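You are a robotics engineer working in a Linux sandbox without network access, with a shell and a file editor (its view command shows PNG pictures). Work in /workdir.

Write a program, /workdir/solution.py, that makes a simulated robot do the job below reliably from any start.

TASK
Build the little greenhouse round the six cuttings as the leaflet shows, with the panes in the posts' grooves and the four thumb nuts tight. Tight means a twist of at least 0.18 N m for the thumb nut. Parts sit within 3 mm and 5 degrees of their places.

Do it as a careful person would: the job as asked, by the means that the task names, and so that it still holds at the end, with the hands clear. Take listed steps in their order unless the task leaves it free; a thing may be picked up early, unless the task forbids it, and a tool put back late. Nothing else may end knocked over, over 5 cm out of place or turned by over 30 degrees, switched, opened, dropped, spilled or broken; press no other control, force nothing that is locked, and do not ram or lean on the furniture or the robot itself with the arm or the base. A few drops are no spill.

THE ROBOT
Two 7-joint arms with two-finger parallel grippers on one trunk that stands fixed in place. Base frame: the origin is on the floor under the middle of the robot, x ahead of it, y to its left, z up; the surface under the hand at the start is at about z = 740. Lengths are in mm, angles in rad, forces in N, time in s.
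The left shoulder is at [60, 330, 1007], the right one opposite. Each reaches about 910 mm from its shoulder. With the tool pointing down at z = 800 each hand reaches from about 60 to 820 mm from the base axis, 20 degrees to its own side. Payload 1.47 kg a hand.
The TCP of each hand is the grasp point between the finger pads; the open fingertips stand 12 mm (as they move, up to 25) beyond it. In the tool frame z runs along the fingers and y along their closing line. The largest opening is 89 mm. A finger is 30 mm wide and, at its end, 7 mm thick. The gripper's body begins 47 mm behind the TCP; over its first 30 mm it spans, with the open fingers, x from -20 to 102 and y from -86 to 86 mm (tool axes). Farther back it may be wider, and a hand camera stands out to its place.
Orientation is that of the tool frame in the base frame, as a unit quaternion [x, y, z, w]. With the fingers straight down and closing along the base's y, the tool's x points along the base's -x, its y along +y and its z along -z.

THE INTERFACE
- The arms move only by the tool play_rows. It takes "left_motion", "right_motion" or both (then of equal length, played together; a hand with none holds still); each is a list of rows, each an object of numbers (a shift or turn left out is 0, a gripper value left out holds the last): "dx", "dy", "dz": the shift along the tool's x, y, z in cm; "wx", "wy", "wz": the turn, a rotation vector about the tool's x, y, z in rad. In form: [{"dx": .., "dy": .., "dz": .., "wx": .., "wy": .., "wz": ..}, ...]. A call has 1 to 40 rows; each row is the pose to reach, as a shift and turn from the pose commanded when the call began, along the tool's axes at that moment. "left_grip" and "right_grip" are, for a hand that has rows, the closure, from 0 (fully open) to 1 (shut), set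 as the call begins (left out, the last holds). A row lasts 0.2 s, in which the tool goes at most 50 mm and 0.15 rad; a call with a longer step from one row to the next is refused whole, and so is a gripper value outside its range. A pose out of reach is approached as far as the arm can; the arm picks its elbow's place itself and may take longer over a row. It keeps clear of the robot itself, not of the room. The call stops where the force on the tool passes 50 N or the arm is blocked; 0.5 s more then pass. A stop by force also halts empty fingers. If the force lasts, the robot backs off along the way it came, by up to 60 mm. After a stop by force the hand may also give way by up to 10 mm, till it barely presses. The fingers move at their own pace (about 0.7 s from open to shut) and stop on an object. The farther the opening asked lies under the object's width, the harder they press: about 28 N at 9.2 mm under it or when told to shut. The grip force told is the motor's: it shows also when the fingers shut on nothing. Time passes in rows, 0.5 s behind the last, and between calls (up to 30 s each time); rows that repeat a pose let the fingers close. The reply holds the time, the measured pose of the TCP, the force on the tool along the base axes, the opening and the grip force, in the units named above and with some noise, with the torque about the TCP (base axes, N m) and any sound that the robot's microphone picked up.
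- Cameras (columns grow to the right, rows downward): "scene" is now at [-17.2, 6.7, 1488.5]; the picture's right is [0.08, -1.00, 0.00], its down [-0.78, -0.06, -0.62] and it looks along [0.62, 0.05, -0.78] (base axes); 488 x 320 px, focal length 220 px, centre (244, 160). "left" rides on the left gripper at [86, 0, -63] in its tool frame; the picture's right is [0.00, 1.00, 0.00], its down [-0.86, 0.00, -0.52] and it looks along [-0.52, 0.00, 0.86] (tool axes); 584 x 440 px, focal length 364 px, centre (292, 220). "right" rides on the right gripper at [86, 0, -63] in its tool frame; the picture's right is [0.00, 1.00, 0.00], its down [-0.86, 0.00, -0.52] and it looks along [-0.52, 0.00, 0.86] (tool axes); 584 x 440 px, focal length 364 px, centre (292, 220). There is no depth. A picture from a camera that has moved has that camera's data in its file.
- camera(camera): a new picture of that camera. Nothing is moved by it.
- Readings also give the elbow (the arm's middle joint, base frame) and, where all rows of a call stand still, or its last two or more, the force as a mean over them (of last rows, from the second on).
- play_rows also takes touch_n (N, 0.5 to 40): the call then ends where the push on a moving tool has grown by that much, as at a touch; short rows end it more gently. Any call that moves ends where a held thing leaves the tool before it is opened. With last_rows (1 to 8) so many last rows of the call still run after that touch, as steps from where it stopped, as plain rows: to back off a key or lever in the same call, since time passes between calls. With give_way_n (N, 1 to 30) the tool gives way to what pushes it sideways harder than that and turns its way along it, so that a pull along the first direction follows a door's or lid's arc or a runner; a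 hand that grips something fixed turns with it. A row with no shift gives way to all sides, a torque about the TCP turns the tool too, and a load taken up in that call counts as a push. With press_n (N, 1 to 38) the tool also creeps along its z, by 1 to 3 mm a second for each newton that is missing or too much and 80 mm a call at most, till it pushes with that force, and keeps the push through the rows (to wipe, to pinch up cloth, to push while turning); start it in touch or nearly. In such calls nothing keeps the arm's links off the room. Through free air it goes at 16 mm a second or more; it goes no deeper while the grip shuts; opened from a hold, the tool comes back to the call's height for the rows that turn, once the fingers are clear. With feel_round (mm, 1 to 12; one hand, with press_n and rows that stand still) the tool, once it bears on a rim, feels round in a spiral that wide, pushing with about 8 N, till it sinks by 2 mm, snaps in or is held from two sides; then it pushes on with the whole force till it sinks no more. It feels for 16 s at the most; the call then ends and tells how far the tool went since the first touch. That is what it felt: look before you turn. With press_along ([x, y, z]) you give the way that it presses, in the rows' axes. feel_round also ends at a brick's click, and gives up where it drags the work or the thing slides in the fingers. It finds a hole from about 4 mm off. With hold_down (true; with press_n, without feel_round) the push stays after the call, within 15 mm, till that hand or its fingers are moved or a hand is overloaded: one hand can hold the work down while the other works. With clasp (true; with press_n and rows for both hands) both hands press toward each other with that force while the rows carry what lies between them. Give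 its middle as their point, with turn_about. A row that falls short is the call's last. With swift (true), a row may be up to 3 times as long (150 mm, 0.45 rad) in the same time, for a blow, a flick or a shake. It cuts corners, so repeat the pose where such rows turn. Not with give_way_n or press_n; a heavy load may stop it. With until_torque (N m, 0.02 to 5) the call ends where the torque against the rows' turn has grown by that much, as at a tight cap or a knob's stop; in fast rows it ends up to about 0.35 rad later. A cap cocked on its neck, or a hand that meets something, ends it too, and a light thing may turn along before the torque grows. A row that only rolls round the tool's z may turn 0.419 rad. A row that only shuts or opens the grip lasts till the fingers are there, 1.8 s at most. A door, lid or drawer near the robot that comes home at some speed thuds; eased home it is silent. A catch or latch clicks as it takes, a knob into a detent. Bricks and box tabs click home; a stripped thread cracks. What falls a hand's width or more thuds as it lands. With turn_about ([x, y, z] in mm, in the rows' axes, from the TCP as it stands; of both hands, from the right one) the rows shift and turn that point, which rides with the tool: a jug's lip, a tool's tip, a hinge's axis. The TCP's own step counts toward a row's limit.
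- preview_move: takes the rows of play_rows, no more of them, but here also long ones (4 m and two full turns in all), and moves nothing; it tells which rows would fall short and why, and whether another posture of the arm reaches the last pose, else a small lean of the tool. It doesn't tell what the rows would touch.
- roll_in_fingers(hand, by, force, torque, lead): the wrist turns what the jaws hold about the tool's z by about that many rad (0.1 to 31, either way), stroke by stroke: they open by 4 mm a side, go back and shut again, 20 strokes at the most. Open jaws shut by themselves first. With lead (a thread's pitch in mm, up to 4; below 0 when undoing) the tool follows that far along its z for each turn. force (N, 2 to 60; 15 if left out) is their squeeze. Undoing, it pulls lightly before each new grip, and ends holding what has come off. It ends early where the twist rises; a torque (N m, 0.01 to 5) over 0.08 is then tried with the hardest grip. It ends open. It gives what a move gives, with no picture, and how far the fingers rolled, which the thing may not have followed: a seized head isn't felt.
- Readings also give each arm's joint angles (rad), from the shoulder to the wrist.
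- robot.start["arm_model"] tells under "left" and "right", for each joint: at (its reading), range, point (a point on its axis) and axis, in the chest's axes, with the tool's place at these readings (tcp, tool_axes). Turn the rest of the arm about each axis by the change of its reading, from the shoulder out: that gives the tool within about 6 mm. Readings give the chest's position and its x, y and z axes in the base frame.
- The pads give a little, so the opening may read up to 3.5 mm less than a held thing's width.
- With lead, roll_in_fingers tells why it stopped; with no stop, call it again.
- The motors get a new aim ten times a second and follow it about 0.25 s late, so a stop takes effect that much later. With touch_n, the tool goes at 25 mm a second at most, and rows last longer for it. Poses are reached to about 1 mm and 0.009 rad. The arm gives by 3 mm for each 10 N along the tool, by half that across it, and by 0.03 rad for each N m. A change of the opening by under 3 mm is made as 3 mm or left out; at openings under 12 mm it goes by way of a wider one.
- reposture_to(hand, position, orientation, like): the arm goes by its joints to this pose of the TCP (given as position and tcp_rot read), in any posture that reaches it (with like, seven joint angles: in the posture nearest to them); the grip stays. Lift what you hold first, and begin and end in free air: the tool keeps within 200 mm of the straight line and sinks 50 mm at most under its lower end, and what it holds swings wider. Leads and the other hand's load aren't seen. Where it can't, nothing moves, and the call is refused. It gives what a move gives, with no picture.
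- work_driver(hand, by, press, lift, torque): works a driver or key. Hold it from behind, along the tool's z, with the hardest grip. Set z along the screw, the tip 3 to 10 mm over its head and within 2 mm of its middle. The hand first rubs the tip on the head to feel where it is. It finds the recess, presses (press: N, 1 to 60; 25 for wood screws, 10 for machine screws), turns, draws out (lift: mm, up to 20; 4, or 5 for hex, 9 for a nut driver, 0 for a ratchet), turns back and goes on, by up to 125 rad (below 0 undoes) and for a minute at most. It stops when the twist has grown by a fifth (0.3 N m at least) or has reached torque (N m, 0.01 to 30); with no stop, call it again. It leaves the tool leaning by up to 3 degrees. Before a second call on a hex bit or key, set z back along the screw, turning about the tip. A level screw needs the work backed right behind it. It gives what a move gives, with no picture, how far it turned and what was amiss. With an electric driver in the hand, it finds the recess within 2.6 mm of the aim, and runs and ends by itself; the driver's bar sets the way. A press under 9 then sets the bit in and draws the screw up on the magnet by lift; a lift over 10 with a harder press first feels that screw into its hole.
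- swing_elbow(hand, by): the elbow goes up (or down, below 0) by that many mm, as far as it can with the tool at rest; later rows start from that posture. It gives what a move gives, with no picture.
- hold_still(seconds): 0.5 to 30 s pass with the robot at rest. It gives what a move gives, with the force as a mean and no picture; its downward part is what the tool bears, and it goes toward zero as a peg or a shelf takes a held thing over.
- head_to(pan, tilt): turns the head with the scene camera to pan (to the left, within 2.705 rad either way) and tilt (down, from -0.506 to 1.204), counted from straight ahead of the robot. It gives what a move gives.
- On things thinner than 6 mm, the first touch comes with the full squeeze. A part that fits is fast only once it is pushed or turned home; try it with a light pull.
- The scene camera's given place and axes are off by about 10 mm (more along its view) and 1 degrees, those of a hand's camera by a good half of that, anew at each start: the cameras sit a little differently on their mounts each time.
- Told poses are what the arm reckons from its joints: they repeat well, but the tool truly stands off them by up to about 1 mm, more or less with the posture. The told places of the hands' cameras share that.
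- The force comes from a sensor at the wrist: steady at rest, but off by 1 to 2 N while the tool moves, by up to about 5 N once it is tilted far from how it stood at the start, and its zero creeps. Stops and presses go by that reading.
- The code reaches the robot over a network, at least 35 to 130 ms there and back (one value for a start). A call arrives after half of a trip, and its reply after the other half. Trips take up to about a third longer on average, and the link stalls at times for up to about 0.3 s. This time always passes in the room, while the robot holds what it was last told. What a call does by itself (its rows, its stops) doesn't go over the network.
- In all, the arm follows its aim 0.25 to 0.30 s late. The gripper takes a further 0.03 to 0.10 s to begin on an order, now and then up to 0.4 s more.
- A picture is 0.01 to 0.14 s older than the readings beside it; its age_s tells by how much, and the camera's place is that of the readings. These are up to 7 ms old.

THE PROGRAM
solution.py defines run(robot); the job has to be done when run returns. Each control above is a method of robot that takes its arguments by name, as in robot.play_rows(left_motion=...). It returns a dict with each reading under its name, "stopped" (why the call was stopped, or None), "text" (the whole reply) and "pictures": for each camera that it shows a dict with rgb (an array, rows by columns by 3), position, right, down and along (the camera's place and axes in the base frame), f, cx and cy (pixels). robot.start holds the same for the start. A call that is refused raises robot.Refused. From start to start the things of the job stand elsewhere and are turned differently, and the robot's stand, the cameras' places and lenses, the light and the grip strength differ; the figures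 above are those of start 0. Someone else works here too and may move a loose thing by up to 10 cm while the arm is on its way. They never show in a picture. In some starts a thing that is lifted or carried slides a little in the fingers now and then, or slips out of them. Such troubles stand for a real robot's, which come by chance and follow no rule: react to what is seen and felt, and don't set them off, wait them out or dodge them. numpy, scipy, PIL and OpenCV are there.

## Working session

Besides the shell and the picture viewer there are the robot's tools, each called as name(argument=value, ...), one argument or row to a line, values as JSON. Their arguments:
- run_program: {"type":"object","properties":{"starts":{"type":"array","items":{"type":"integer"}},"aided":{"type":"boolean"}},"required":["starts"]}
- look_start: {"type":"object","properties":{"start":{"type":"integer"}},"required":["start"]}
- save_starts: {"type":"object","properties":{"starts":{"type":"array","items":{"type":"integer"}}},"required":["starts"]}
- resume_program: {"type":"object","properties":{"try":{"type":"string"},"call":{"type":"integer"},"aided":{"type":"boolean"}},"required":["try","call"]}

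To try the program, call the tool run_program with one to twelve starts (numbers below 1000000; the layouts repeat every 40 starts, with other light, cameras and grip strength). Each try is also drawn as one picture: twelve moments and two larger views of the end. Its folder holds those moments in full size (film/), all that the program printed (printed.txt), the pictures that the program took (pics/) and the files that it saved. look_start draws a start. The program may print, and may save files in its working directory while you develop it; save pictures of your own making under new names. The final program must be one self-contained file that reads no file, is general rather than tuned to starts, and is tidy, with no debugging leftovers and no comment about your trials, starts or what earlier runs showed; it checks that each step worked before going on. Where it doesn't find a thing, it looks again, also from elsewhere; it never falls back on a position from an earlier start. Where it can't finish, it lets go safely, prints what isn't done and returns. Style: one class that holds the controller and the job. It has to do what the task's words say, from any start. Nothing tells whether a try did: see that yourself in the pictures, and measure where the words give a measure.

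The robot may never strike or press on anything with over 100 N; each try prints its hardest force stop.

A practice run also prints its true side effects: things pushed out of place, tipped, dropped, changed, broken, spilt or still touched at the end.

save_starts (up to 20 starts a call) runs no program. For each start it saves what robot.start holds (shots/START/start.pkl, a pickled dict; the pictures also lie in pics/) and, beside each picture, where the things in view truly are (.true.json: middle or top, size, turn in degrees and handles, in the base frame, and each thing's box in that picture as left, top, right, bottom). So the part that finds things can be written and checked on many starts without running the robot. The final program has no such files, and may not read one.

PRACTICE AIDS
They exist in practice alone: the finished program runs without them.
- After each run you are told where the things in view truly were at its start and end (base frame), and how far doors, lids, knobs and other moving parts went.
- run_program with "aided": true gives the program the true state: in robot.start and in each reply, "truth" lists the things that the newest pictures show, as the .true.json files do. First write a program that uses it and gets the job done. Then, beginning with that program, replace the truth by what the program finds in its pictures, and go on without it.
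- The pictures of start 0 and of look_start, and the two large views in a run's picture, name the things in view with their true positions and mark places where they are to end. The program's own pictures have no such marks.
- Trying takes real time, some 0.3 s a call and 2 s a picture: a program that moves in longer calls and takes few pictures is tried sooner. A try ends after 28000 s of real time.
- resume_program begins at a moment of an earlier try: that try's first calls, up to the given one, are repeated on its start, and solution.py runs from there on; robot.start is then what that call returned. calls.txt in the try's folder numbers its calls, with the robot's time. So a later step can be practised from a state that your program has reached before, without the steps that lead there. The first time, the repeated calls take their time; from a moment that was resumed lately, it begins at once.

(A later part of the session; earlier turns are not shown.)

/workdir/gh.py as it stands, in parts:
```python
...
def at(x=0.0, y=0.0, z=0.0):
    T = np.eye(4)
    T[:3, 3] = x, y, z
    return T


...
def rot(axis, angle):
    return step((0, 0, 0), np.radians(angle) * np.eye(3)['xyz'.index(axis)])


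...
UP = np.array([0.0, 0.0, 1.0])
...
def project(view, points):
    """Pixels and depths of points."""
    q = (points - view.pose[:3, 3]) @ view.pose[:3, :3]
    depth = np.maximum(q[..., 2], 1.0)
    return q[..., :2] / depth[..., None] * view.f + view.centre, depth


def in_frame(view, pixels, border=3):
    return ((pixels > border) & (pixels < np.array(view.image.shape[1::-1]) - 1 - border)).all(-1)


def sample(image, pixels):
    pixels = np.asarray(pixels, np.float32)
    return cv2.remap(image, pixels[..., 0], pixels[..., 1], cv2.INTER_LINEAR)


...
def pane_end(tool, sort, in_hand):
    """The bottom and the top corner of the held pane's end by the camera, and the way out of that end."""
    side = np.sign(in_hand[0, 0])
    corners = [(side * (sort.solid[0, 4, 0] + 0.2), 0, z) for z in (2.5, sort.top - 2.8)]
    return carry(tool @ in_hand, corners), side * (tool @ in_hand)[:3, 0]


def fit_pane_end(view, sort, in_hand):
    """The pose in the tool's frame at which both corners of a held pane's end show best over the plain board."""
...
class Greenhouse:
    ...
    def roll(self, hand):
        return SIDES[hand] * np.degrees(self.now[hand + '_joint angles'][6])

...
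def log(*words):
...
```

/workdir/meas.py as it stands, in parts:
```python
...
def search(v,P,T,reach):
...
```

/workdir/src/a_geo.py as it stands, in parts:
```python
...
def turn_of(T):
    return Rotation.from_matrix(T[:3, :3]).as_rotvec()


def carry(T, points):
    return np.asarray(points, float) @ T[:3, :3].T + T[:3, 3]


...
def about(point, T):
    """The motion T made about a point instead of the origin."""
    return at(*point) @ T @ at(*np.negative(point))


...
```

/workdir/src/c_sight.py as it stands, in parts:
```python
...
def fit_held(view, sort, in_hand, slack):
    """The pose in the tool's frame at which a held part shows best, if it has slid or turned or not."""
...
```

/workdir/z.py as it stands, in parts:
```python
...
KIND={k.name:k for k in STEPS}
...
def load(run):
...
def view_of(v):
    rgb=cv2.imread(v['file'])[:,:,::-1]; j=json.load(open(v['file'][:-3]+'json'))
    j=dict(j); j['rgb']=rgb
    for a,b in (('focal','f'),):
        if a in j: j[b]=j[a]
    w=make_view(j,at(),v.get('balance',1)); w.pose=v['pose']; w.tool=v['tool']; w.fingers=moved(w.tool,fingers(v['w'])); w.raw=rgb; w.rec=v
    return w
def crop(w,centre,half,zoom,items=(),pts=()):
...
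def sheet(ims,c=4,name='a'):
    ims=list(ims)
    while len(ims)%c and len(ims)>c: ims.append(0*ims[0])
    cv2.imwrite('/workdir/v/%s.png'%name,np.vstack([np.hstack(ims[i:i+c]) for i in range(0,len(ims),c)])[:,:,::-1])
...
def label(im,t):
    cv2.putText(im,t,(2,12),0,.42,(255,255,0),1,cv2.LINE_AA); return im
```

View /workdir/v/a.png

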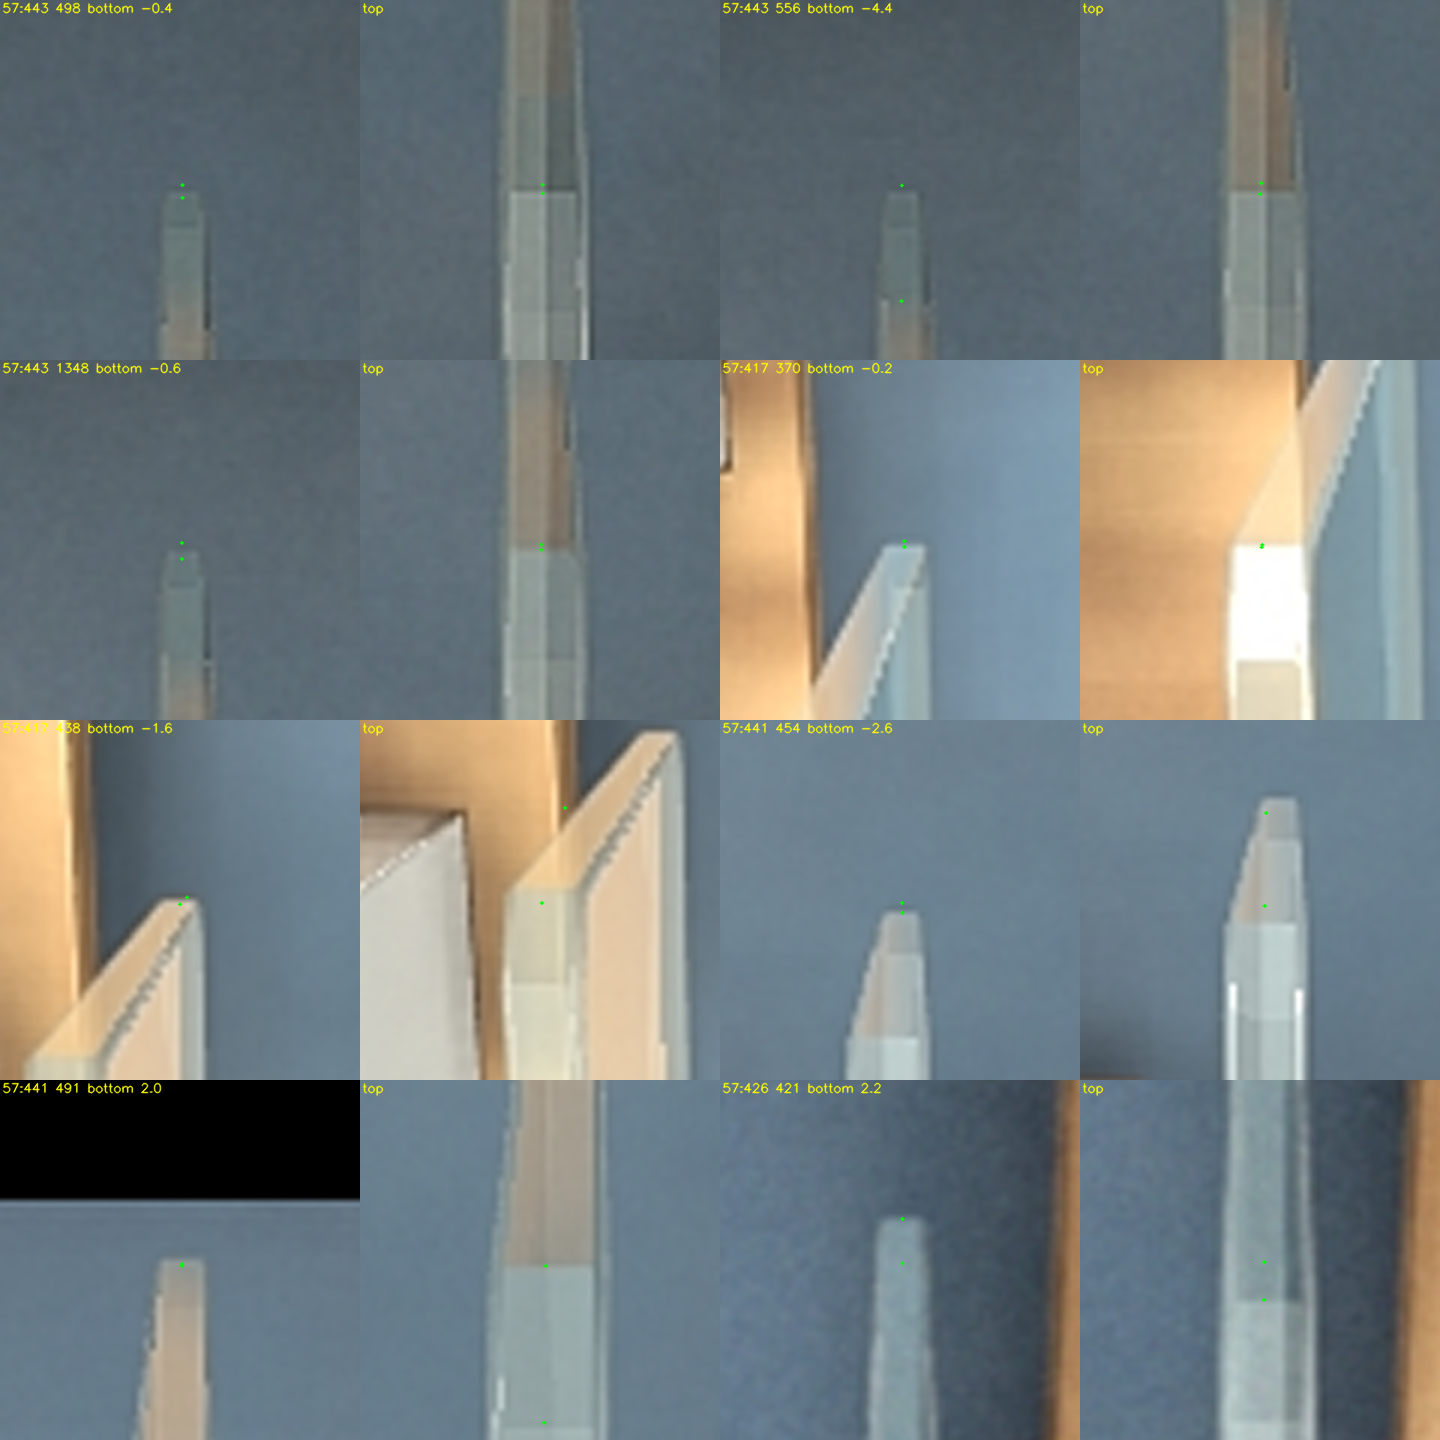

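```bash
cd /workdir; cat > t36.py <<'EOF'
from z import *
import re,os
out=[]
for d in sorted(glob.glob('runs/05[3-7]_*')+glob.glob('runs/04[5-9]_*')+glob.glob('runs/050_*')):
    if not os.path.exists(d+'/views.pkl') or not os.path.exists(d+'/log.txt'): continue
    L=[l for l in open(d+'/log.txt') if re.search(r's  end [-0-9]',l)]
    if not L: continue
    run='%d:%s'%(int(d[5:8]),d.split('start')[1])
    try: V=load(run)
    except Exception as e: print(d,e); continue
    for l in L[:7]:
        n=int(l.split()[0])
        if n in V and V[n]['held'] and 'pane' in V[n]['held'][0]:
            w=view_of(V[n]); name,ih=V[n]['held']
            T,s=fit_held(w,KIND[name],ih,KIND[name].play)
            w.slopes=None; w.rec=None; w.image=w.image.astype(np.float16)
            out.append((run,n,w,name,T,float(l.split()[-1])))
pickle.dump(out,open('ends.pkl','wb')); print(len(out))
EOF
time python3 t36.py; grep -n "def sample" -A8 src/c_sight.py; grep -n "def sees_end" -A8 src/*.py
```

```text
167
29:def sample(image, pixels):
30-    pixels = np.asarray(pixels, np.float32)
31-    return cv2.remap(image, pixels[..., 0], pixels[..., 1], cv2.INTER_LINEAR)
32-
33-
34-def facing(eye, edges, T):
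35-    """Edge samples as seen from the eye: places, directions, ways out of the part, and which show."""
36-    sight = unit(carry(inv(T), eye) - edges[:, :3])
37-    along, face, other, radius = edges[:, 3:6], edges[:, 6:9], edges[:, 9:12], edges[:, 12:13]
src/b_parts.py:221:def sees_end(half, in_hand):
src/b_parts.py-222-    """Whether the hand's camera sees the face of one end of a pane that is held so."""
src/b_parts.py-223-    side = np.sign(in_hand[0, 0])
src/b_parts.py-224-    to_camera = inv(LENS) @ in_hand
src/b_parts.py-225-    end = carry(to_camera, [(side * half, 0, 0), (side * half, 0, 94)])
src/b_parts.py-226-    return (end[:, 1] > -0.5 * end[:, 2]).all() and side * inv(to_camera)[0, 3] > half + 12
src/b_parts.py-227-
src/b_parts.py-228-
src/b_parts.py-229-def clears(misses):
real	0m8.283s
user	0m6.805s
sys	0m1.220s
```

```bash
cd /workdir; cat > t37.py <<'EOF'
from z import *
import sys
def new(view, sort, in_hand):
    corners, out = pane_end(at(), sort, in_hand)
    patch = np.array([along * out + across * in_hand[:3, 1] for along in (0.25, 0.5, 0.75, 1) for across in (-0.7, 0, 0.7)])
    points = np.array([corner + way * size * patch for corner, size in zip(corners, (2.0, 1.0)) for way in (-1, 1)])
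    slides = np.array(list(itertools.product(np.arange(-3.5, 3.6, 0.5), np.arange(-1, 9.1, 0.5), np.arange(-9, 9.1, 0.2))))
    turns = Rotation.from_euler('y', slides[:, 2:], degrees=True).as_matrix()
    shifts = slides[:, :1] * out - slides[:, 1:2] * in_hand[:3, 2]
    pixels = project(view, carry(view.tool, points.reshape(-1, 3) @ turns.transpose(0, 2, 1) + shifts[:, None]))[0]
    colours = sample(np.log(view.image + 8), pixels).reshape(len(slides), 2, 2, -1, 3).mean(3)
    steps = norm(colours[:, :, 0] - colours[:, :, 1], axis=2) * in_frame(view, pixels, 1).all(1)[:, None]
    beside = project(view, carry(view.tool, [corners[0] + a * out + b * in_hand[:3, 1] for a in (3, 6, 9) for b in (-6, 6)]))[0]
    board = np.median(sample(np.log(view.image + 8), beside[None])[0], 0)
    off = norm(colours[:, 0, 1] - board, axis=1)
    steps[:, 0] *= 1 / (1 + (off / 0.12) ** 2)
    steps = steps / (steps + 0.15)
    doubt = ((slides / (1.3, 4, 2.5)) ** 2).sum(1)
    score = np.log(steps + 0.02).sum(1) - 0.03 * doubt - 0.3 * (slides[:, 1] > 1) - 0.35 * np.minimum((slides[:, 2] / 1.5) ** 2, 1)
    best = np.argmax(score)
    return at(*shifts[best]) @ rot('y', slides[best, 2]) @ in_hand, steps[best].min(), slides[best], steps[best], off[best]
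E=pickle.load(open('ends.pkl','rb')); ims=[]; R=[]
for run,n,w,name,ih,old in E:
    w.image=w.image.astype(np.float32); k=KIND[name]
    T0,s0=fit_pane_end(w,k,ih); t0=np.degrees(turn_of(T0@inv(ih)))[1]
    T,s,sl,st,off=new(w,k,ih); R.append([*sl,*st,off,t0])
    if abs(sl[2])>0.9 or abs(t0)>0.9 or sl[1]>1 or abs(sl[0])>1.6:
        print(run,n,name,'old %.1f'%t0,sl,st,'%.2f'%off)
        c0,_=pane_end(w.tool,k,ih); c1,_=pane_end(w.tool,k,T); u=project(w,c0)[0]
        ims.append(label(np.hstack([crop(w,u[i],(14,34),4,pts=[c1[i]]) for i in (0,1)]),'%s %d %.1f/%.1f'%(run,n,t0,sl[2])))
R=np.array(R); print(np.percentile(R,[2,10,50,90,98],axis=0))
sheet(ims[:35],7)
EOF
python3 t37.py
```

```text
45:255 648 long pane old -2.2 [ 0.  0. -0.] [0.36 0.63] 0.32
46:263 2187 long pane old 3.0 [0.5 0.5 2.2] [0.51 0.67] 0.07
47:275 416 short pane old -2.0 [ 0.5 -1.  -0.4] [0.65 0.7 ] 0.19
47:275 461 short pane old -0.8 [ 1.5  1.  -1.8] [0.53 0.67] 0.25
47:275 627 long pane old 1.0 [ 0.  -0.5  0.2] [0.82 0.7 ] 0.02
48:267 501 long pane old 2.0 [0.5 0.5 0.2] [0.74 0.56] 0.06
50:266 352 short pane old 6.0 [ 0.   0.  -0.4] [0.33 0.8 ] 0.07
50:266 509 short pane old -1.6 [ 0.   0.  -0.4] [0.41 0.79] 0.04
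50:266 561 short pane old -0.6 [-1.  -1.   4.8] [0.47 0.68] 0.02
50:277 591 long pane old -6.4 [-1.  -1.   1.2] [0.09 0.74] 0.29
50:281 466 short pane old -0.4 [-2.5 -0.5 -0.2] [0.4  0.56] 0.20
50:281 516 long pane old 2.2 [ 0.  -0.5 -0. ] [0.35 0.46] 0.08
50:283 460 short pane old 2.6 [ 0. -1. -0.] [0.49 0.48] 0.03
50:283 633 long pane old -4.0 [-0.5  0.5 -0. ] [0.49 0.59] 0.04
50:283 696 long pane old 3.4 [0.5 1.  3.4] [0.47 0.68] 0.01
50:286 449 long pane old -0.4 [-0.5  0.  -4.6] [0.39 0.65] 0.03
50:304 379 short pane old -1.0 [ 0.  -0.5  0.2] [0.25 0.78] 0.28
50:304 421 short pane old 0.2 [ 1.5  1.  -1. ] [0.4  0.73] 0.20
50:308 648 long pane old 0.2 [3.  1.  0.2] [0.69 0.46] 0.05
53:364 426 short pane old -1.0 [ 3.   0.5 -0.6] [0.75 0.74] 0.03
53:364 557 long pane old -2.6 [-0.5  0.5 -7.4] [0.12 0.68] 0.05
53:371 516 long pane old -1.2 [-1.   1.  -0.4] [0.59 0.61] 0.06
53:373 442 short pane old 3.4 [-0.5 -1.   3.2] [0.68 0.62] 0.04
53:378 468 short pane old 5.8 [3.  1.  0.2] [0.64 0.5 ] 0.11
53:381 726 short pane old 2.4 [ 0.  -0.5 -0.2] [0.71 0.46] 0.07
53:393 422 long pane old 2.2 [-0.5  0.5  2.2] [0.22 0.72] 0.25
53:399 528 long pane old -4.2 [ 0.  -0.5 -3.8] [0.29 0.66] 0.13
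53:399 577 long pane old 1.0 [0.  0.5 0.2] [0.4  0.63] 0.05
53:399 630 long pane old -3.0 [ 0.5 -0.5 -0. ] [0.38 0.68] 0.10
56:411 92 long pane old -0.0 [-2.5  7.5 -9. ] [0.   0.09] 0.77
56:411 98 long pane old -0.0 [-2.5  8.5 -9. ] [0.   0.11] 0.75
56:411 104 long pane old -0.0 [-3.5  7.5 -9. ] [0.   0.09] 0.75
56:411 110 long pane old -0.0 [-3.5  5.5 -9. ] [0.   0.06] 0.75
56:411 159 short pane old -5.6 [ 1.   0.5 -5.4] [0.48 0.55] 0.09
57:417 370 short pane old -2.8 [ 0.  -0.5 -0. ] [0.55 0.69] 0.13
57:417 438 long pane old -1.6 [ 1.  -1.  -0.4] [0.75 0.58] 0.10
57:426 421 long pane old 2.2 [-0.5 -0.5  2.2] [0.78 0.66] 0.02
57:441 454 short pane old -2.6 [-0.5 -0.5 -0.2] [0.7  0.51] 0.00
57:441 491 long pane old 2.0 [ 0.  0. -0.] [0.   0.57] 8.37
57:443 498 long pane old -4.8 [-0.5  0.5 -0.2] [0.34 0.68] 0.08
57:443 556 long pane old -4.4 [-0.5  0.5 -0.2] [0.37 0.62] 0.06
57:443 618 long pane old -4.6 [ 0.   0.5 -0.2] [0.35 0.61] 0.07
57:443 678 long pane old -4.2 [ 0.  -0.5 -0.2] [0.23 0.62] 0.10
57:443 740 long pane old -4.4 [ 0.   0.5 -0.2] [0.39 0.61] 0.05
[[-2.5  -1.   -8.49  0.    0.22  0.01 -4.54]
 [-0.5  -1.   -0.4   0.28  0.55  0.01 -1.36]
 [ 0.    0.   -0.    0.61  0.69  0.07 -0.2 ]
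 [ 0.5   1.    0.2   0.76  0.79  0.2   0.4 ]
 [ 1.5   4.06  2.2   0.81  0.82  0.76  3.27]]
```

View /workdir/v/a.png

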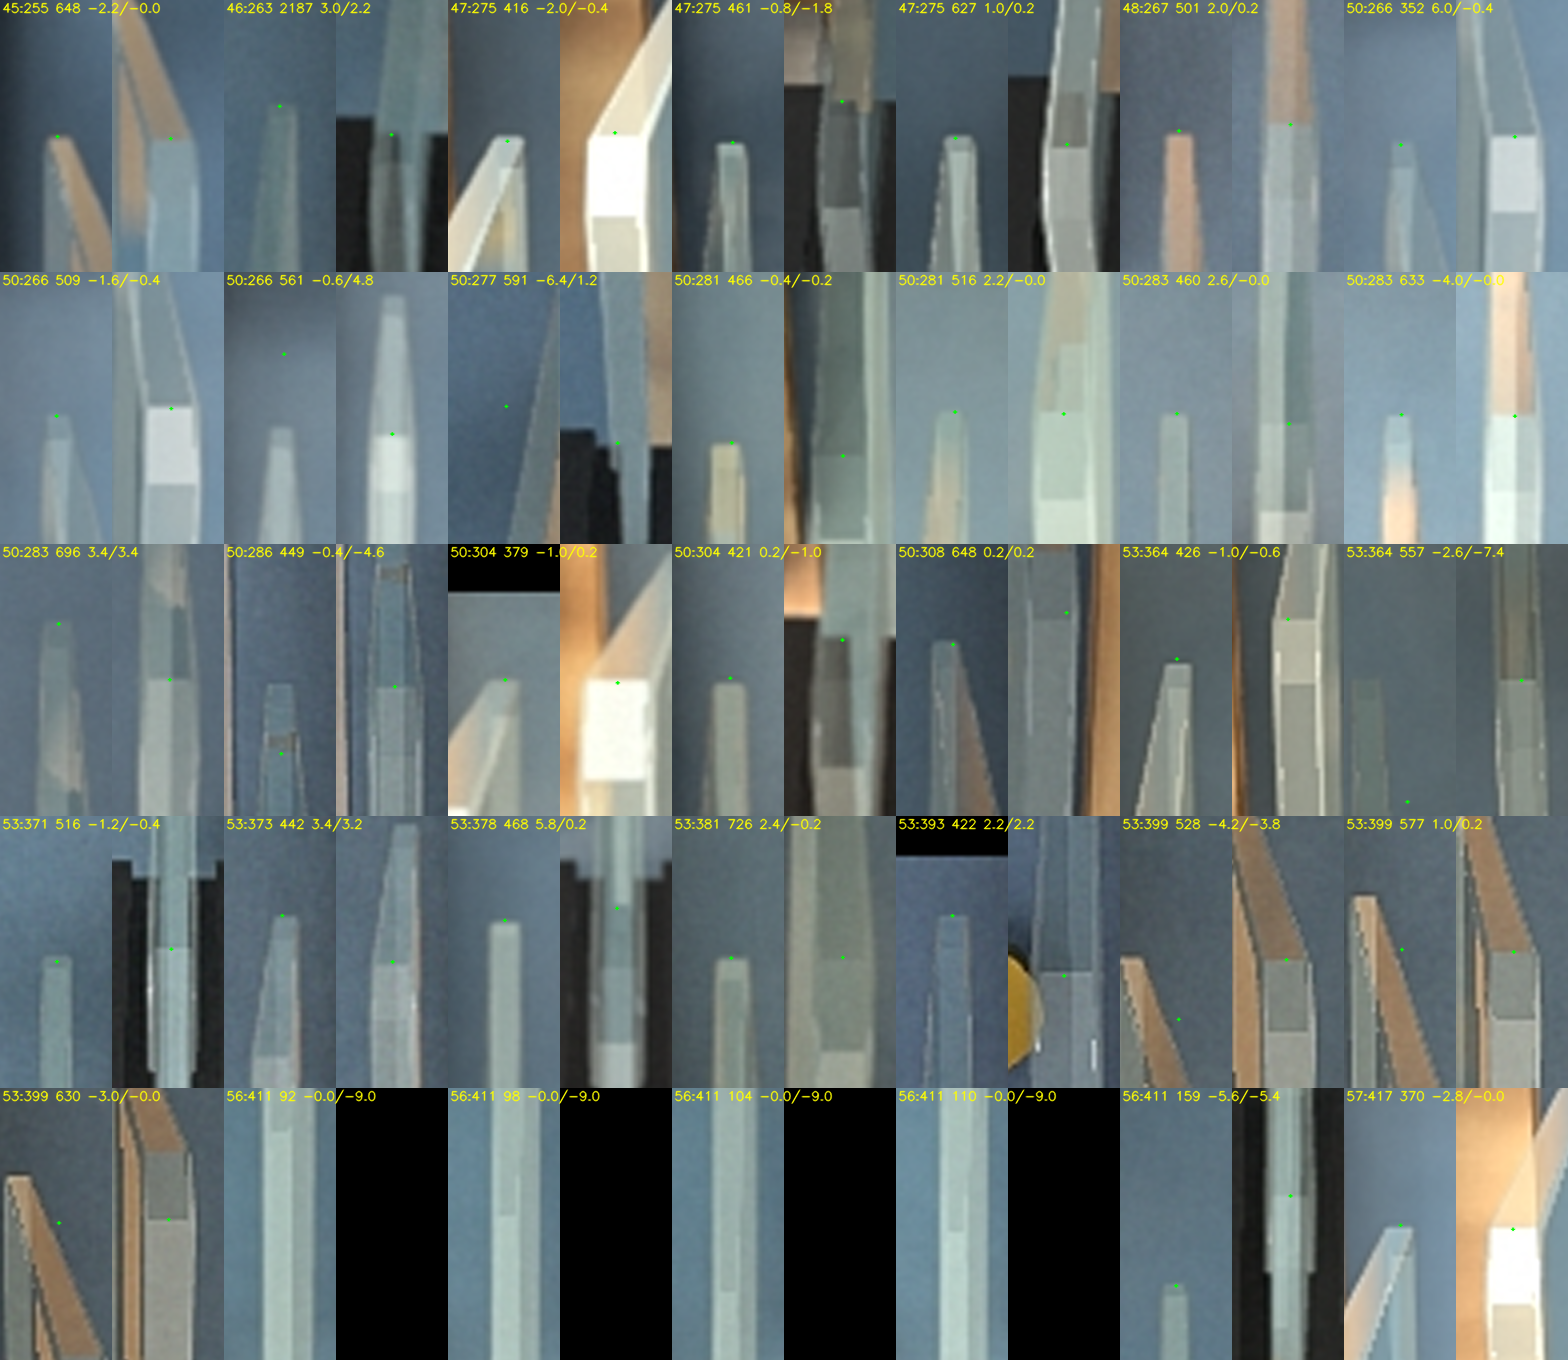

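```bash
cd /workdir; grep -E "^(52[5-9]|53[0-9]|54[0-9]|55[0-9]|56[0-9]|57[0-9]|58[0-9]) " runs/053_start399/log.txt | grep -E "grip|end |probe|enter|off|SETB|shut|move" | cut -c1-150 | head -30; grep -n "PANE = \|def pane\|play=" src/b_parts.py; grep -hE "grip (long|short) pane" runs/05[37]_*/log.txt | tr -d '[]' | awk '{printf "%s/%s/%s ", $8,$10,$12}' | fold -w 200
```

```text
525 984s  shut 4.00 [0.01 0.54 -1.01] [-1.1, -0.5, -0.1]
528 990s  grip long pane 0.32 [-0. 0.29 0.] [-0.05 -0. 0.02]
528 990s  end 40 -60 -50 0 0.5195585 [0. 0. 0.] -4.20
529 993s  probe 0 0 0 5000
530 993s  off [0.02 0.36 126.28] [-0.12 0.19 -0.41]
532 996s  off [0.44 0.17 104.34] [-0.14 0.17 0.13]
541 1011s  enter blocked 4.25 [-0.4 -1.5 3.4] at 87.31
542 1012s  probe -2 0 0 1940
543 1012s  off [2.38 0.47 101.4] [-0.14 0.15 0.11]
545 1014s  off [0.45 0.37 104.02] [-0.15 0.16 0.1]
553 1028s  enter blocked 3.87 [-0.3 -0.5 1.8] at 82.77
554 1030s  probe 0 1.20 0 1003
555 1030s  off [-1.7 -0.23 103.23] [-0.13 0.16 -0.26]
557 1032s  off [-0.78 0.04 104.07] [-0.13 0.49 -0.26]
560 1036s  enter blocked -8.69 [-0.2 -0.7 1.4] at 106.75
561 1038s  probe 0 -1.20 0 679
562 1038s  off [0. 1.31 106.01] [-0.08 0.1 0.47]
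564 1040s  off [2.37 0.05 104.9] [0.03 -0.53 0.08]
566 1042s  off [0.11 -0.43 104.16] [0.06 0.18 0.07]
574 1055s  enter blocked 2.94 [-0.5 -2.8 3.1] at 104.38
577 1061s  grip long pane 0.64 [-0. 0.04 -0.] [0.05 0. -0.02]
577 1061s  end 40 -40 -50 0 0.97257495 [-3.42 -0. -1.25] 1.00
578 1064s  probe 0 0 0 5000
579 1064s  off [-0.46 -0.03 126.68] [-0.12 -0.16 -0.04]
581 1067s  off [-0.11 0.74 103.29] [-0.01 -0.11 0.02]
589 1080s  enter blocked 1.39 [0.2 -0.3 1.7] at 81.65
129:def pane_edges(half):
235:def pane_grips(half):
307:                 play=(1.5, 0.5, 4, 0.7, 5, 0.7), slide=21)
311:def pane_kind(name, half, seats):
314:                play=(0.01, 0.5, 0.01, 0.5, 0.01, 0.5), fallen=vivid(frame(half, 1.5, 94, 6)), wire=frame(half, 0.01, 94, 26),
325:           play=(1.5, 0.5, 4, 4, 5, 3), lying=all_round(90, (at(-35, 0, 17.4) @ rot('y', 82.5), 2)),
332:SHORT_PANE = pane_kind('short pane', 67.5, [at(0, y, BASE_TOP) for y in (103, -103)])
333:LONG_PANE = pane_kind('long pane', 95.5, [at(x, 0, BASE_TOP) @ rot('z', 90) for x in (75, -75)])
336:            play=(2, 0.5, 3, 2, 4, 1), wire=roof_edges()[::6],
340:           grips=nut_grips(), play=(0.3, 0.3, 3, 0.3, 2, 0.3), colour='brass',
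0.03/0.03/0.03 0.11/0.04/0.06 -0.01/0.05/0.13 -0.04/0.03/-0.01 0.23/0.41/0.02 -0.01/-0./0. 0.18/0.14/-0.11 0.24/0.08/-0.12 0.05/0.13/0.05 0.04/0.05/-0. 0.07/0.12/0.05 0.01/-0.02/-0. -0.02/0.05/0.03 -0
./-0.01/0.05 -0.01/-0.01/0.03 -0.05/-0./0.11 0.01/0.04/0.03 -0.05/-0.05/0.03 0.06/0.09/0.05 -0./0.02/-0.01 0.1/0.09/0.06 0.07/0.07/0.07 0.06/0.09/-0.01 0.13/0.07/0.14 -0.02/0.09/0.02 0.02/0.01/0.01 0.
01/0.08/0.05 -0.06/0.05/-0.01 0.05/0.11/-0. -0./0.04/0.02 0.02/0.04/0.07 0.07/0.13/0.03 -0.09/0.02/0.02 -0.09/0.04/0.01 -0./0.02/-0.06 -0.04/0.05/0. 0.11/0.02/-0.03 0.09/0.03/0. 0.17/0.11/-0.06 0.13/0
.08/-0.05 0.04/0.07/-0.05 0.09/0.15/-0.05 0.13/0.35/-0.1 0.29/-0.05/0.02 0.04/0.05/-0.02 -0.01/0.16/-0.05 0.15/0.29/-0.11 0.16/0.02/0.06 0.06/0.01/0.11 -0./-0.03/-0.02 0.02/0.01/-0.03 0.14/0.06/-0.07 
0.14/0.05/-0.07 0.06/0.08/0.03 0./-0.01/0.03 0.17/0.15/-0.03 -0./-0.01/0.03 0.09/-0.04/0. 0.12/0.02/-0.01 0.04/-0.03/0.07 -0.13/-0.25/0.13 -0.05/-0./-0.07 -0./0.01/-0.1 0.1/0.19/-0.07 -0.11/-0.06/-0.0
8 0.07/0.04/0.04 0.03/-0.03/0.06 0.14/0.02/-0.02 0.01/0.07/0.03 0.12/-0.02/-0.09 0.16/0.03/-0.11 0.17/0.05/-0.13 0.24/0.02/-0.27 0./-0./0.02 0.02/-0.01/0.04 0.06/-0.04/0.05 0.07/-0.03/-0.03 0.03/0.05/
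0.05 0.11/-0.09/0.01 0.1/-0./0.05 0.09/-0.03/0.02 0.1/0.1/0.07 0.06/-0.06/0.04 0.09/-0.11/-0. 0.1/-0.02/0.03 0.09/-0.02/0.04 0.1/-0.06/0.01 0.07/-0.03/0.06 0.1/-0.05/0.01 0.03/-0.06/0.07 0.09/-0.01/0.
06 0.11/0.09/0.06 0.08/-0.02/0.05 
```

```bash
cd /workdir; grep -E "^(50[0-9]|51[0-9]|52[0-5]|589|59[0-9]|6[0-6][0-9]) " runs/053_start399/log.txt | grep -E "grip|end |probe|enter|SETB|shut|move|measure|confirm" | cut -c1-150 | head -30; cat > t38.py <<'EOF'
from z import *
V=load('53:399'); ims=[]
for n in (528,577,630):
    w=view_of(V[n]); name,ih=V[n]['held']; k=KIND[name]
    ims.append(crop(w,(292,220),(120,220),2,items=[(k.edges,w.tool@ih)]))
    print(ih)
sheet(ims,3)
EOF
python3 t38.py
```

```text
506 954s  enter free
514 968s  confirm long pane 0.73 [-0. 0.11 -0.07] [0.54 -0.13 -0.03] err [0.1 0.5 -0.7] yaw 0 tilt 1/0
514 968s move long pane right seat lean 0 13.05 10.97 [243.79 -299.23 0.56] 0.12 [74.99 -1.03 22.73]
520 976s  measure long pane 0.54 0.53 False [-0.37 -0.16 -0.34] err [0.1 -0.9 -0.5] yaw -0 tilt 0/0
523 981s  measure long pane 0.54 0.55 False [-0.29 -0.01 -0.01] err [-0. -0.9 -0.5] yaw -0 tilt 0/0
525 984s  shut 4.00 [0.01 0.54 -1.01] [-1.1, -0.5, -0.1]
589 1080s  enter blocked 1.39 [0.2 -0.3 1.7] at 81.65
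590 1081s  probe -2 0 0 2269
601 1096s  enter blocked 2.04 [-0.6 -0.7 3.] at 104.81
602 1098s  probe -4 0 0 1200
614 1114s  enter blocked 1.84 [0.2 -0.4 3.7] at 65.57
615 1116s  probe 0 -1.20 0 789
627 1130s  enter blocked -6.56 [-0.1 -0.6 2.1] at 106.81
630 1135s  grip long pane 0.44 [-0. -0.01 -0.] [0.16 0. -0.05]
630 1135s  end 40 -40 -50 0 0.9795068 [0.47 -0. 0.53] -3.00
631 1138s  probe 0 0 0 5000
645 1157s  enter blocked 3.66 [-0.1 -0.5 3.] at 106.71
646 1159s  probe -4 0 0 2451
659 1177s  enter blocked 3.62 [-0.6 -1.2 3.5] at 95.66
660 1178s  probe -6 0 0 1186
[[  1.     0.     0.   -29.68]
 [  0.    -1.     0.     0.  ]
 [  0.     0.    -1.   110.14]
 [  0.     0.     0.     1.  ]]
[[  1.     0.     0.07 -37.66]
 [  0.    -1.    -0.     0.38]
 [  0.07   0.    -1.   107.67]
 [  0.     0.     0.     1.  ]]
[[  1.     0.     0.06 -39.19]
 [  0.    -1.    -0.     0.34]
 [  0.06   0.    -1.   107.06]
 [  0.     0.     0.     1.  ]]
```

View /workdir/v/a.png

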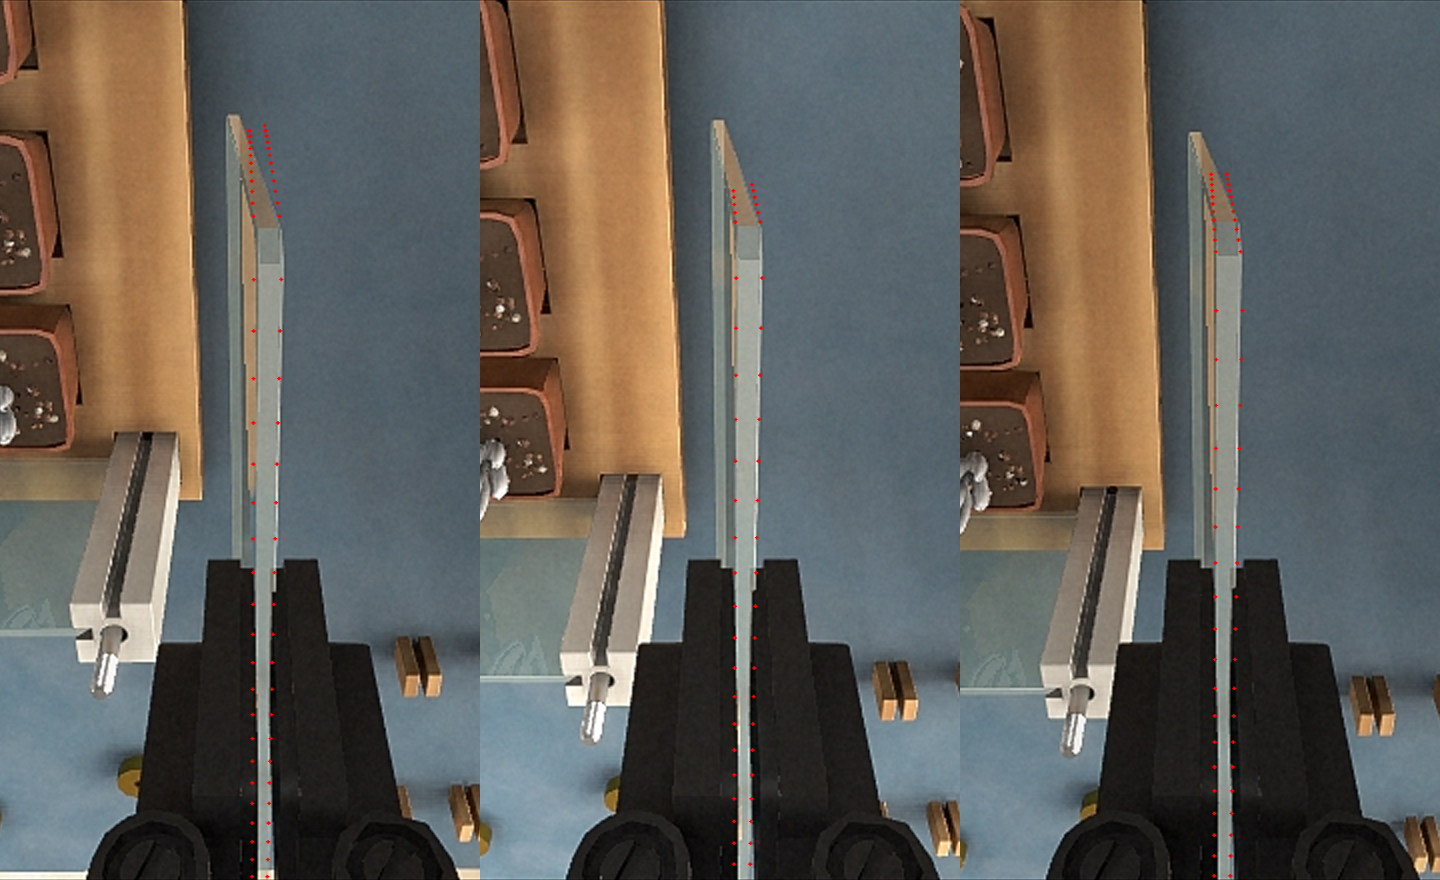

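```bash
cd /workdir; cat > t37.py <<'EOF'
from z import *
import sys,time
def new(view, sort, in_hand):
    logs = cv2.blur(np.log(view.image + 8), (3, 3))
    strip = logs - (np.roll(logs, 8, 1) + np.roll(logs, -8, 1)) / 2
    step_of, end_of = (norm(np.roll(image, 2, 0) - np.roll(image, -2, 0), axis=2) for image in (logs, strip))
    tip = np.minimum(step_of, end_of) / (1 + (norm(np.roll(strip, 3, 0), axis=2) / G) ** 2)
    corners, out = pane_end(at(), sort, in_hand)
    turns = np.array(list(itertools.product(np.arange(-4, 4.1, 0.5), np.arange(-9, 9.1, 0.2))))
    slides = np.array(list(itertools.product(np.arange(-3.5, 3.6, 0.5), np.arange(-1, 9.1, 0.5))))
    poses = np.array([about(20 * UP, rot('x', tilt)) @ rot('y', turn) for tilt, turn in turns])
    shifts = slides[:, :1] * out - slides[:, 1:] * in_hand[:3, 2]
    points = (corners @ poses[:, :3, :3].transpose(0, 2, 1) + poses[:, None, :3, 3])[:, None] + shifts[:, None]
    pixels = project(view, carry(view.tool, points))[0]
    steps = np.array([sample(image, pixels[:, :, k]) for k, image in enumerate((tip, cv2.blur(step_of, (3, 1))))]) * in_frame(view, pixels, 5).all(2)
    steps = steps / (steps + 0.15)
    doubts = (0.03 * ((turns / (2, 2.5)) ** 2).sum(1) + P * np.minimum((turns / 1.5) ** 2, 1).sum(1))[:, None]
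    doubts = doubts + 0.03 * ((slides / (1.3, 4)) ** 2).sum(1) + 0.3 * (slides[:, 1] > 1)
    i, j = np.unravel_index(np.argmax(np.log(steps + 0.02).sum(0) - doubts), doubts.shape)
    return at(*shifts[j]) @ poses[i] @ in_hand, steps[:, i, j].min(), np.r_[slides[j], turns[i]], steps[:, i, j]
G,P=float(sys.argv[1]),float(sys.argv[2])
E=pickle.load(open('ends.pkl','rb')); ims=[]; R=[]; t=time.time()
for run,n,w,name,ih,old in E:
    if run=='56:411' and 'long' in name: continue
    w.image=w.image.astype(np.float32); k=KIND[name]
    T,s,sl,st=new(w,k,ih); R.append([*sl,*st])
    if abs(sl[3])>0.9 or abs(sl[2])>0.9 or sl[1]>1 or abs(sl[0])>1.6 or s<0.22:
        T2,s2=fit_held(w,k,T,k.play)
        print(run,n,name,'old %.1f'%old,sl,st,'tilt %.1f sup %.2f'%(np.degrees(turn_of(T2@inv(ih)))[0],s2))
        c0,_=pane_end(w.tool,k,ih); c1,_=pane_end(w.tool,k,T2); u=project(w,c0)[0]
        ims.append(label(np.hstack([crop(w,u[i],(18,34),3,pts=[c1[i]]) for i in (0,1)]),'%s %d %.1f/%.1f'%(run,n,sl[2],sl[3])))
R=np.array(R); print(np.percentile(R,[2,10,50,90,98],axis=0),(time.time()-t)/len(E))
sheet(ims[:35],7)
EOF
python3 t37.py 0.07 0.35
```

```text
Traceback (most recent call last):
  File "/workdir/t37.py", line 28, in <module>
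    T2,s2=fit_held(w,k,T,k.play)
          ~~~~~~~~^^^^^^^^^^^^^^
  File "/workdir/gh.py", line 756, in fit_held
    T, support = fit([view], edges, start, slack, solid(), (8, 5, 3, 2), view.tool)
                 ~~~^^^^^^^^^^^^^^^^^^^^^^^^^^^^^^^^^^^^^^^^^^^^^^^^^^^^^^^^^^^^^^^
  File "/workdir/gh.py", line 704, in fit
    sights = [s for s in (find_edges(view, edges, T, blockers, reach) for view in views) if s]
                         ^^^^^^^^^^^^^^^^^^^^^^^^^^^^^^^^^^^^^^^^^^^^^^^^^^^^^^^^^^^^^^^
  File "/workdir/gh.py", line 704, in <genexpr>
    sights = [s for s in (find_edges(view, edges, T, blockers, reach) for view in views) if s]
                          ~~~~~~~~~~^^^^^^^^^^^^^^^^^^^^^^^^^^^^^^^^^
  File "/workdir/gh.py", line 683, in find_edges
    gx, gy = (sum(sample(g, grid + k * along[:, None]) for k in (-1, 0, 1)) / 3 for g in view.slopes)
                                                                                         ^^^^^^^^^^^
TypeError: 'NoneType' object is not iterable
```

View /workdir/v/a.png

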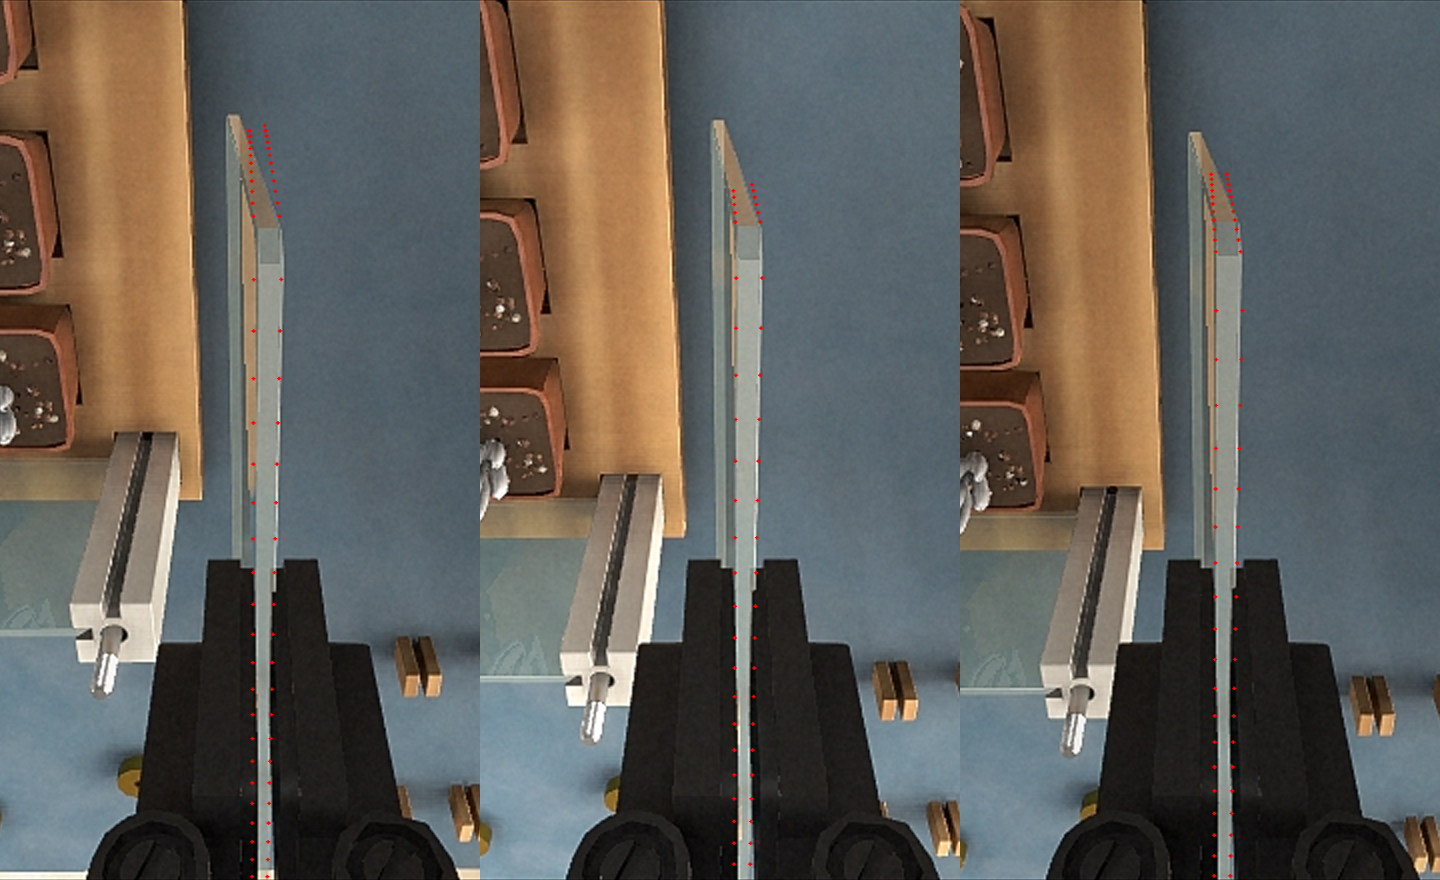

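```bash
cd /workdir; sed -i 's/w.image=w.image.astype(np.float32); k=/w.image=w.image.astype(np.float32); w.slopes=slopes(w.image); k=/' t37.py; python3 t37.py 0.07 0.35
```

```text
46:263 2187 long pane old 3.0 [0.5 0.5 0.  2.2] [0.55 0.75] tilt 0.1 sup 0.36
47:275 461 short pane old -0.8 [-1.5  4.   0.  -0.6] [0.75 0.74] tilt 0.2 sup 0.44
50:277 591 long pane old -6.6 [-2.5 -1.   0.5  2.8] [0.24 0.76] tilt 0.5 sup 0.16
50:281 466 short pane old -0.4 [-2.5 -0.5  0.  -0.2] [0.67 0.54] tilt -0.0 sup 0.55
50:283 696 long pane old 3.4 [ 1.  -1.   0.   3.4] [0.48 0.68] tilt 0.2 sup 0.75
50:304 421 short pane old 0.2 [ 1.5  1.   0.  -1.2] [0.6 0.8] tilt -0.1 sup 0.47
50:308 648 long pane old 0.2 [3.  0.5 0.  0.4] [0.77 0.45] tilt 0.3 sup 0.43
53:364 557 long pane old -2.6 [0.  0.5 2.5 0.2] [0.38 0.67] tilt 2.7 sup 0.68
53:373 442 short pane old 3.4 [-0.5 -1.   0.   3. ] [0.74 0.63] tilt -0.1 sup 0.86
53:378 468 short pane old 5.8 [ 3.   1.   0.5 -0. ] [0.79 0.63] tilt 0.1 sup 0.59
53:393 422 long pane old 2.2 [ 0.  -0.5  0.   2. ] [0.66 0.74] tilt 0.0 sup 0.76
53:399 528 long pane old -4.2 [ 0.  -1.   3.  -0.2] [0.84 0.66] tilt 3.4 sup 0.59
53:399 577 long pane old 1.0 [ 0.  -1.   3.   3.4] [0.83 0.62] tilt 2.7 sup 0.66
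53:399 630 long pane old -3.0 [ 0.5 -0.5  3.   2.8] [0.85 0.68] tilt 2.8 sup 0.40
56:411 159 short pane old -5.6 [ 0.5  1.   0.  -5.2] [0.66 0.49] tilt 0.1 sup 0.85
57:426 421 long pane old 2.2 [-0.5 -0.5  0.5  2.2] [0.78 0.62] tilt 0.0 sup 0.89
[[-1.5  -1.   -0.5  -0.4   0.41  0.48]
 [-0.5  -1.    0.   -0.2   0.49  0.56]
 [ 0.    0.    0.   -0.    0.73  0.68]
 [ 0.5   1.    0.5   0.2   0.83  0.79]
 [ 1.    1.    2.02  2.8   0.85  0.81]] 0.1889807535502725
```

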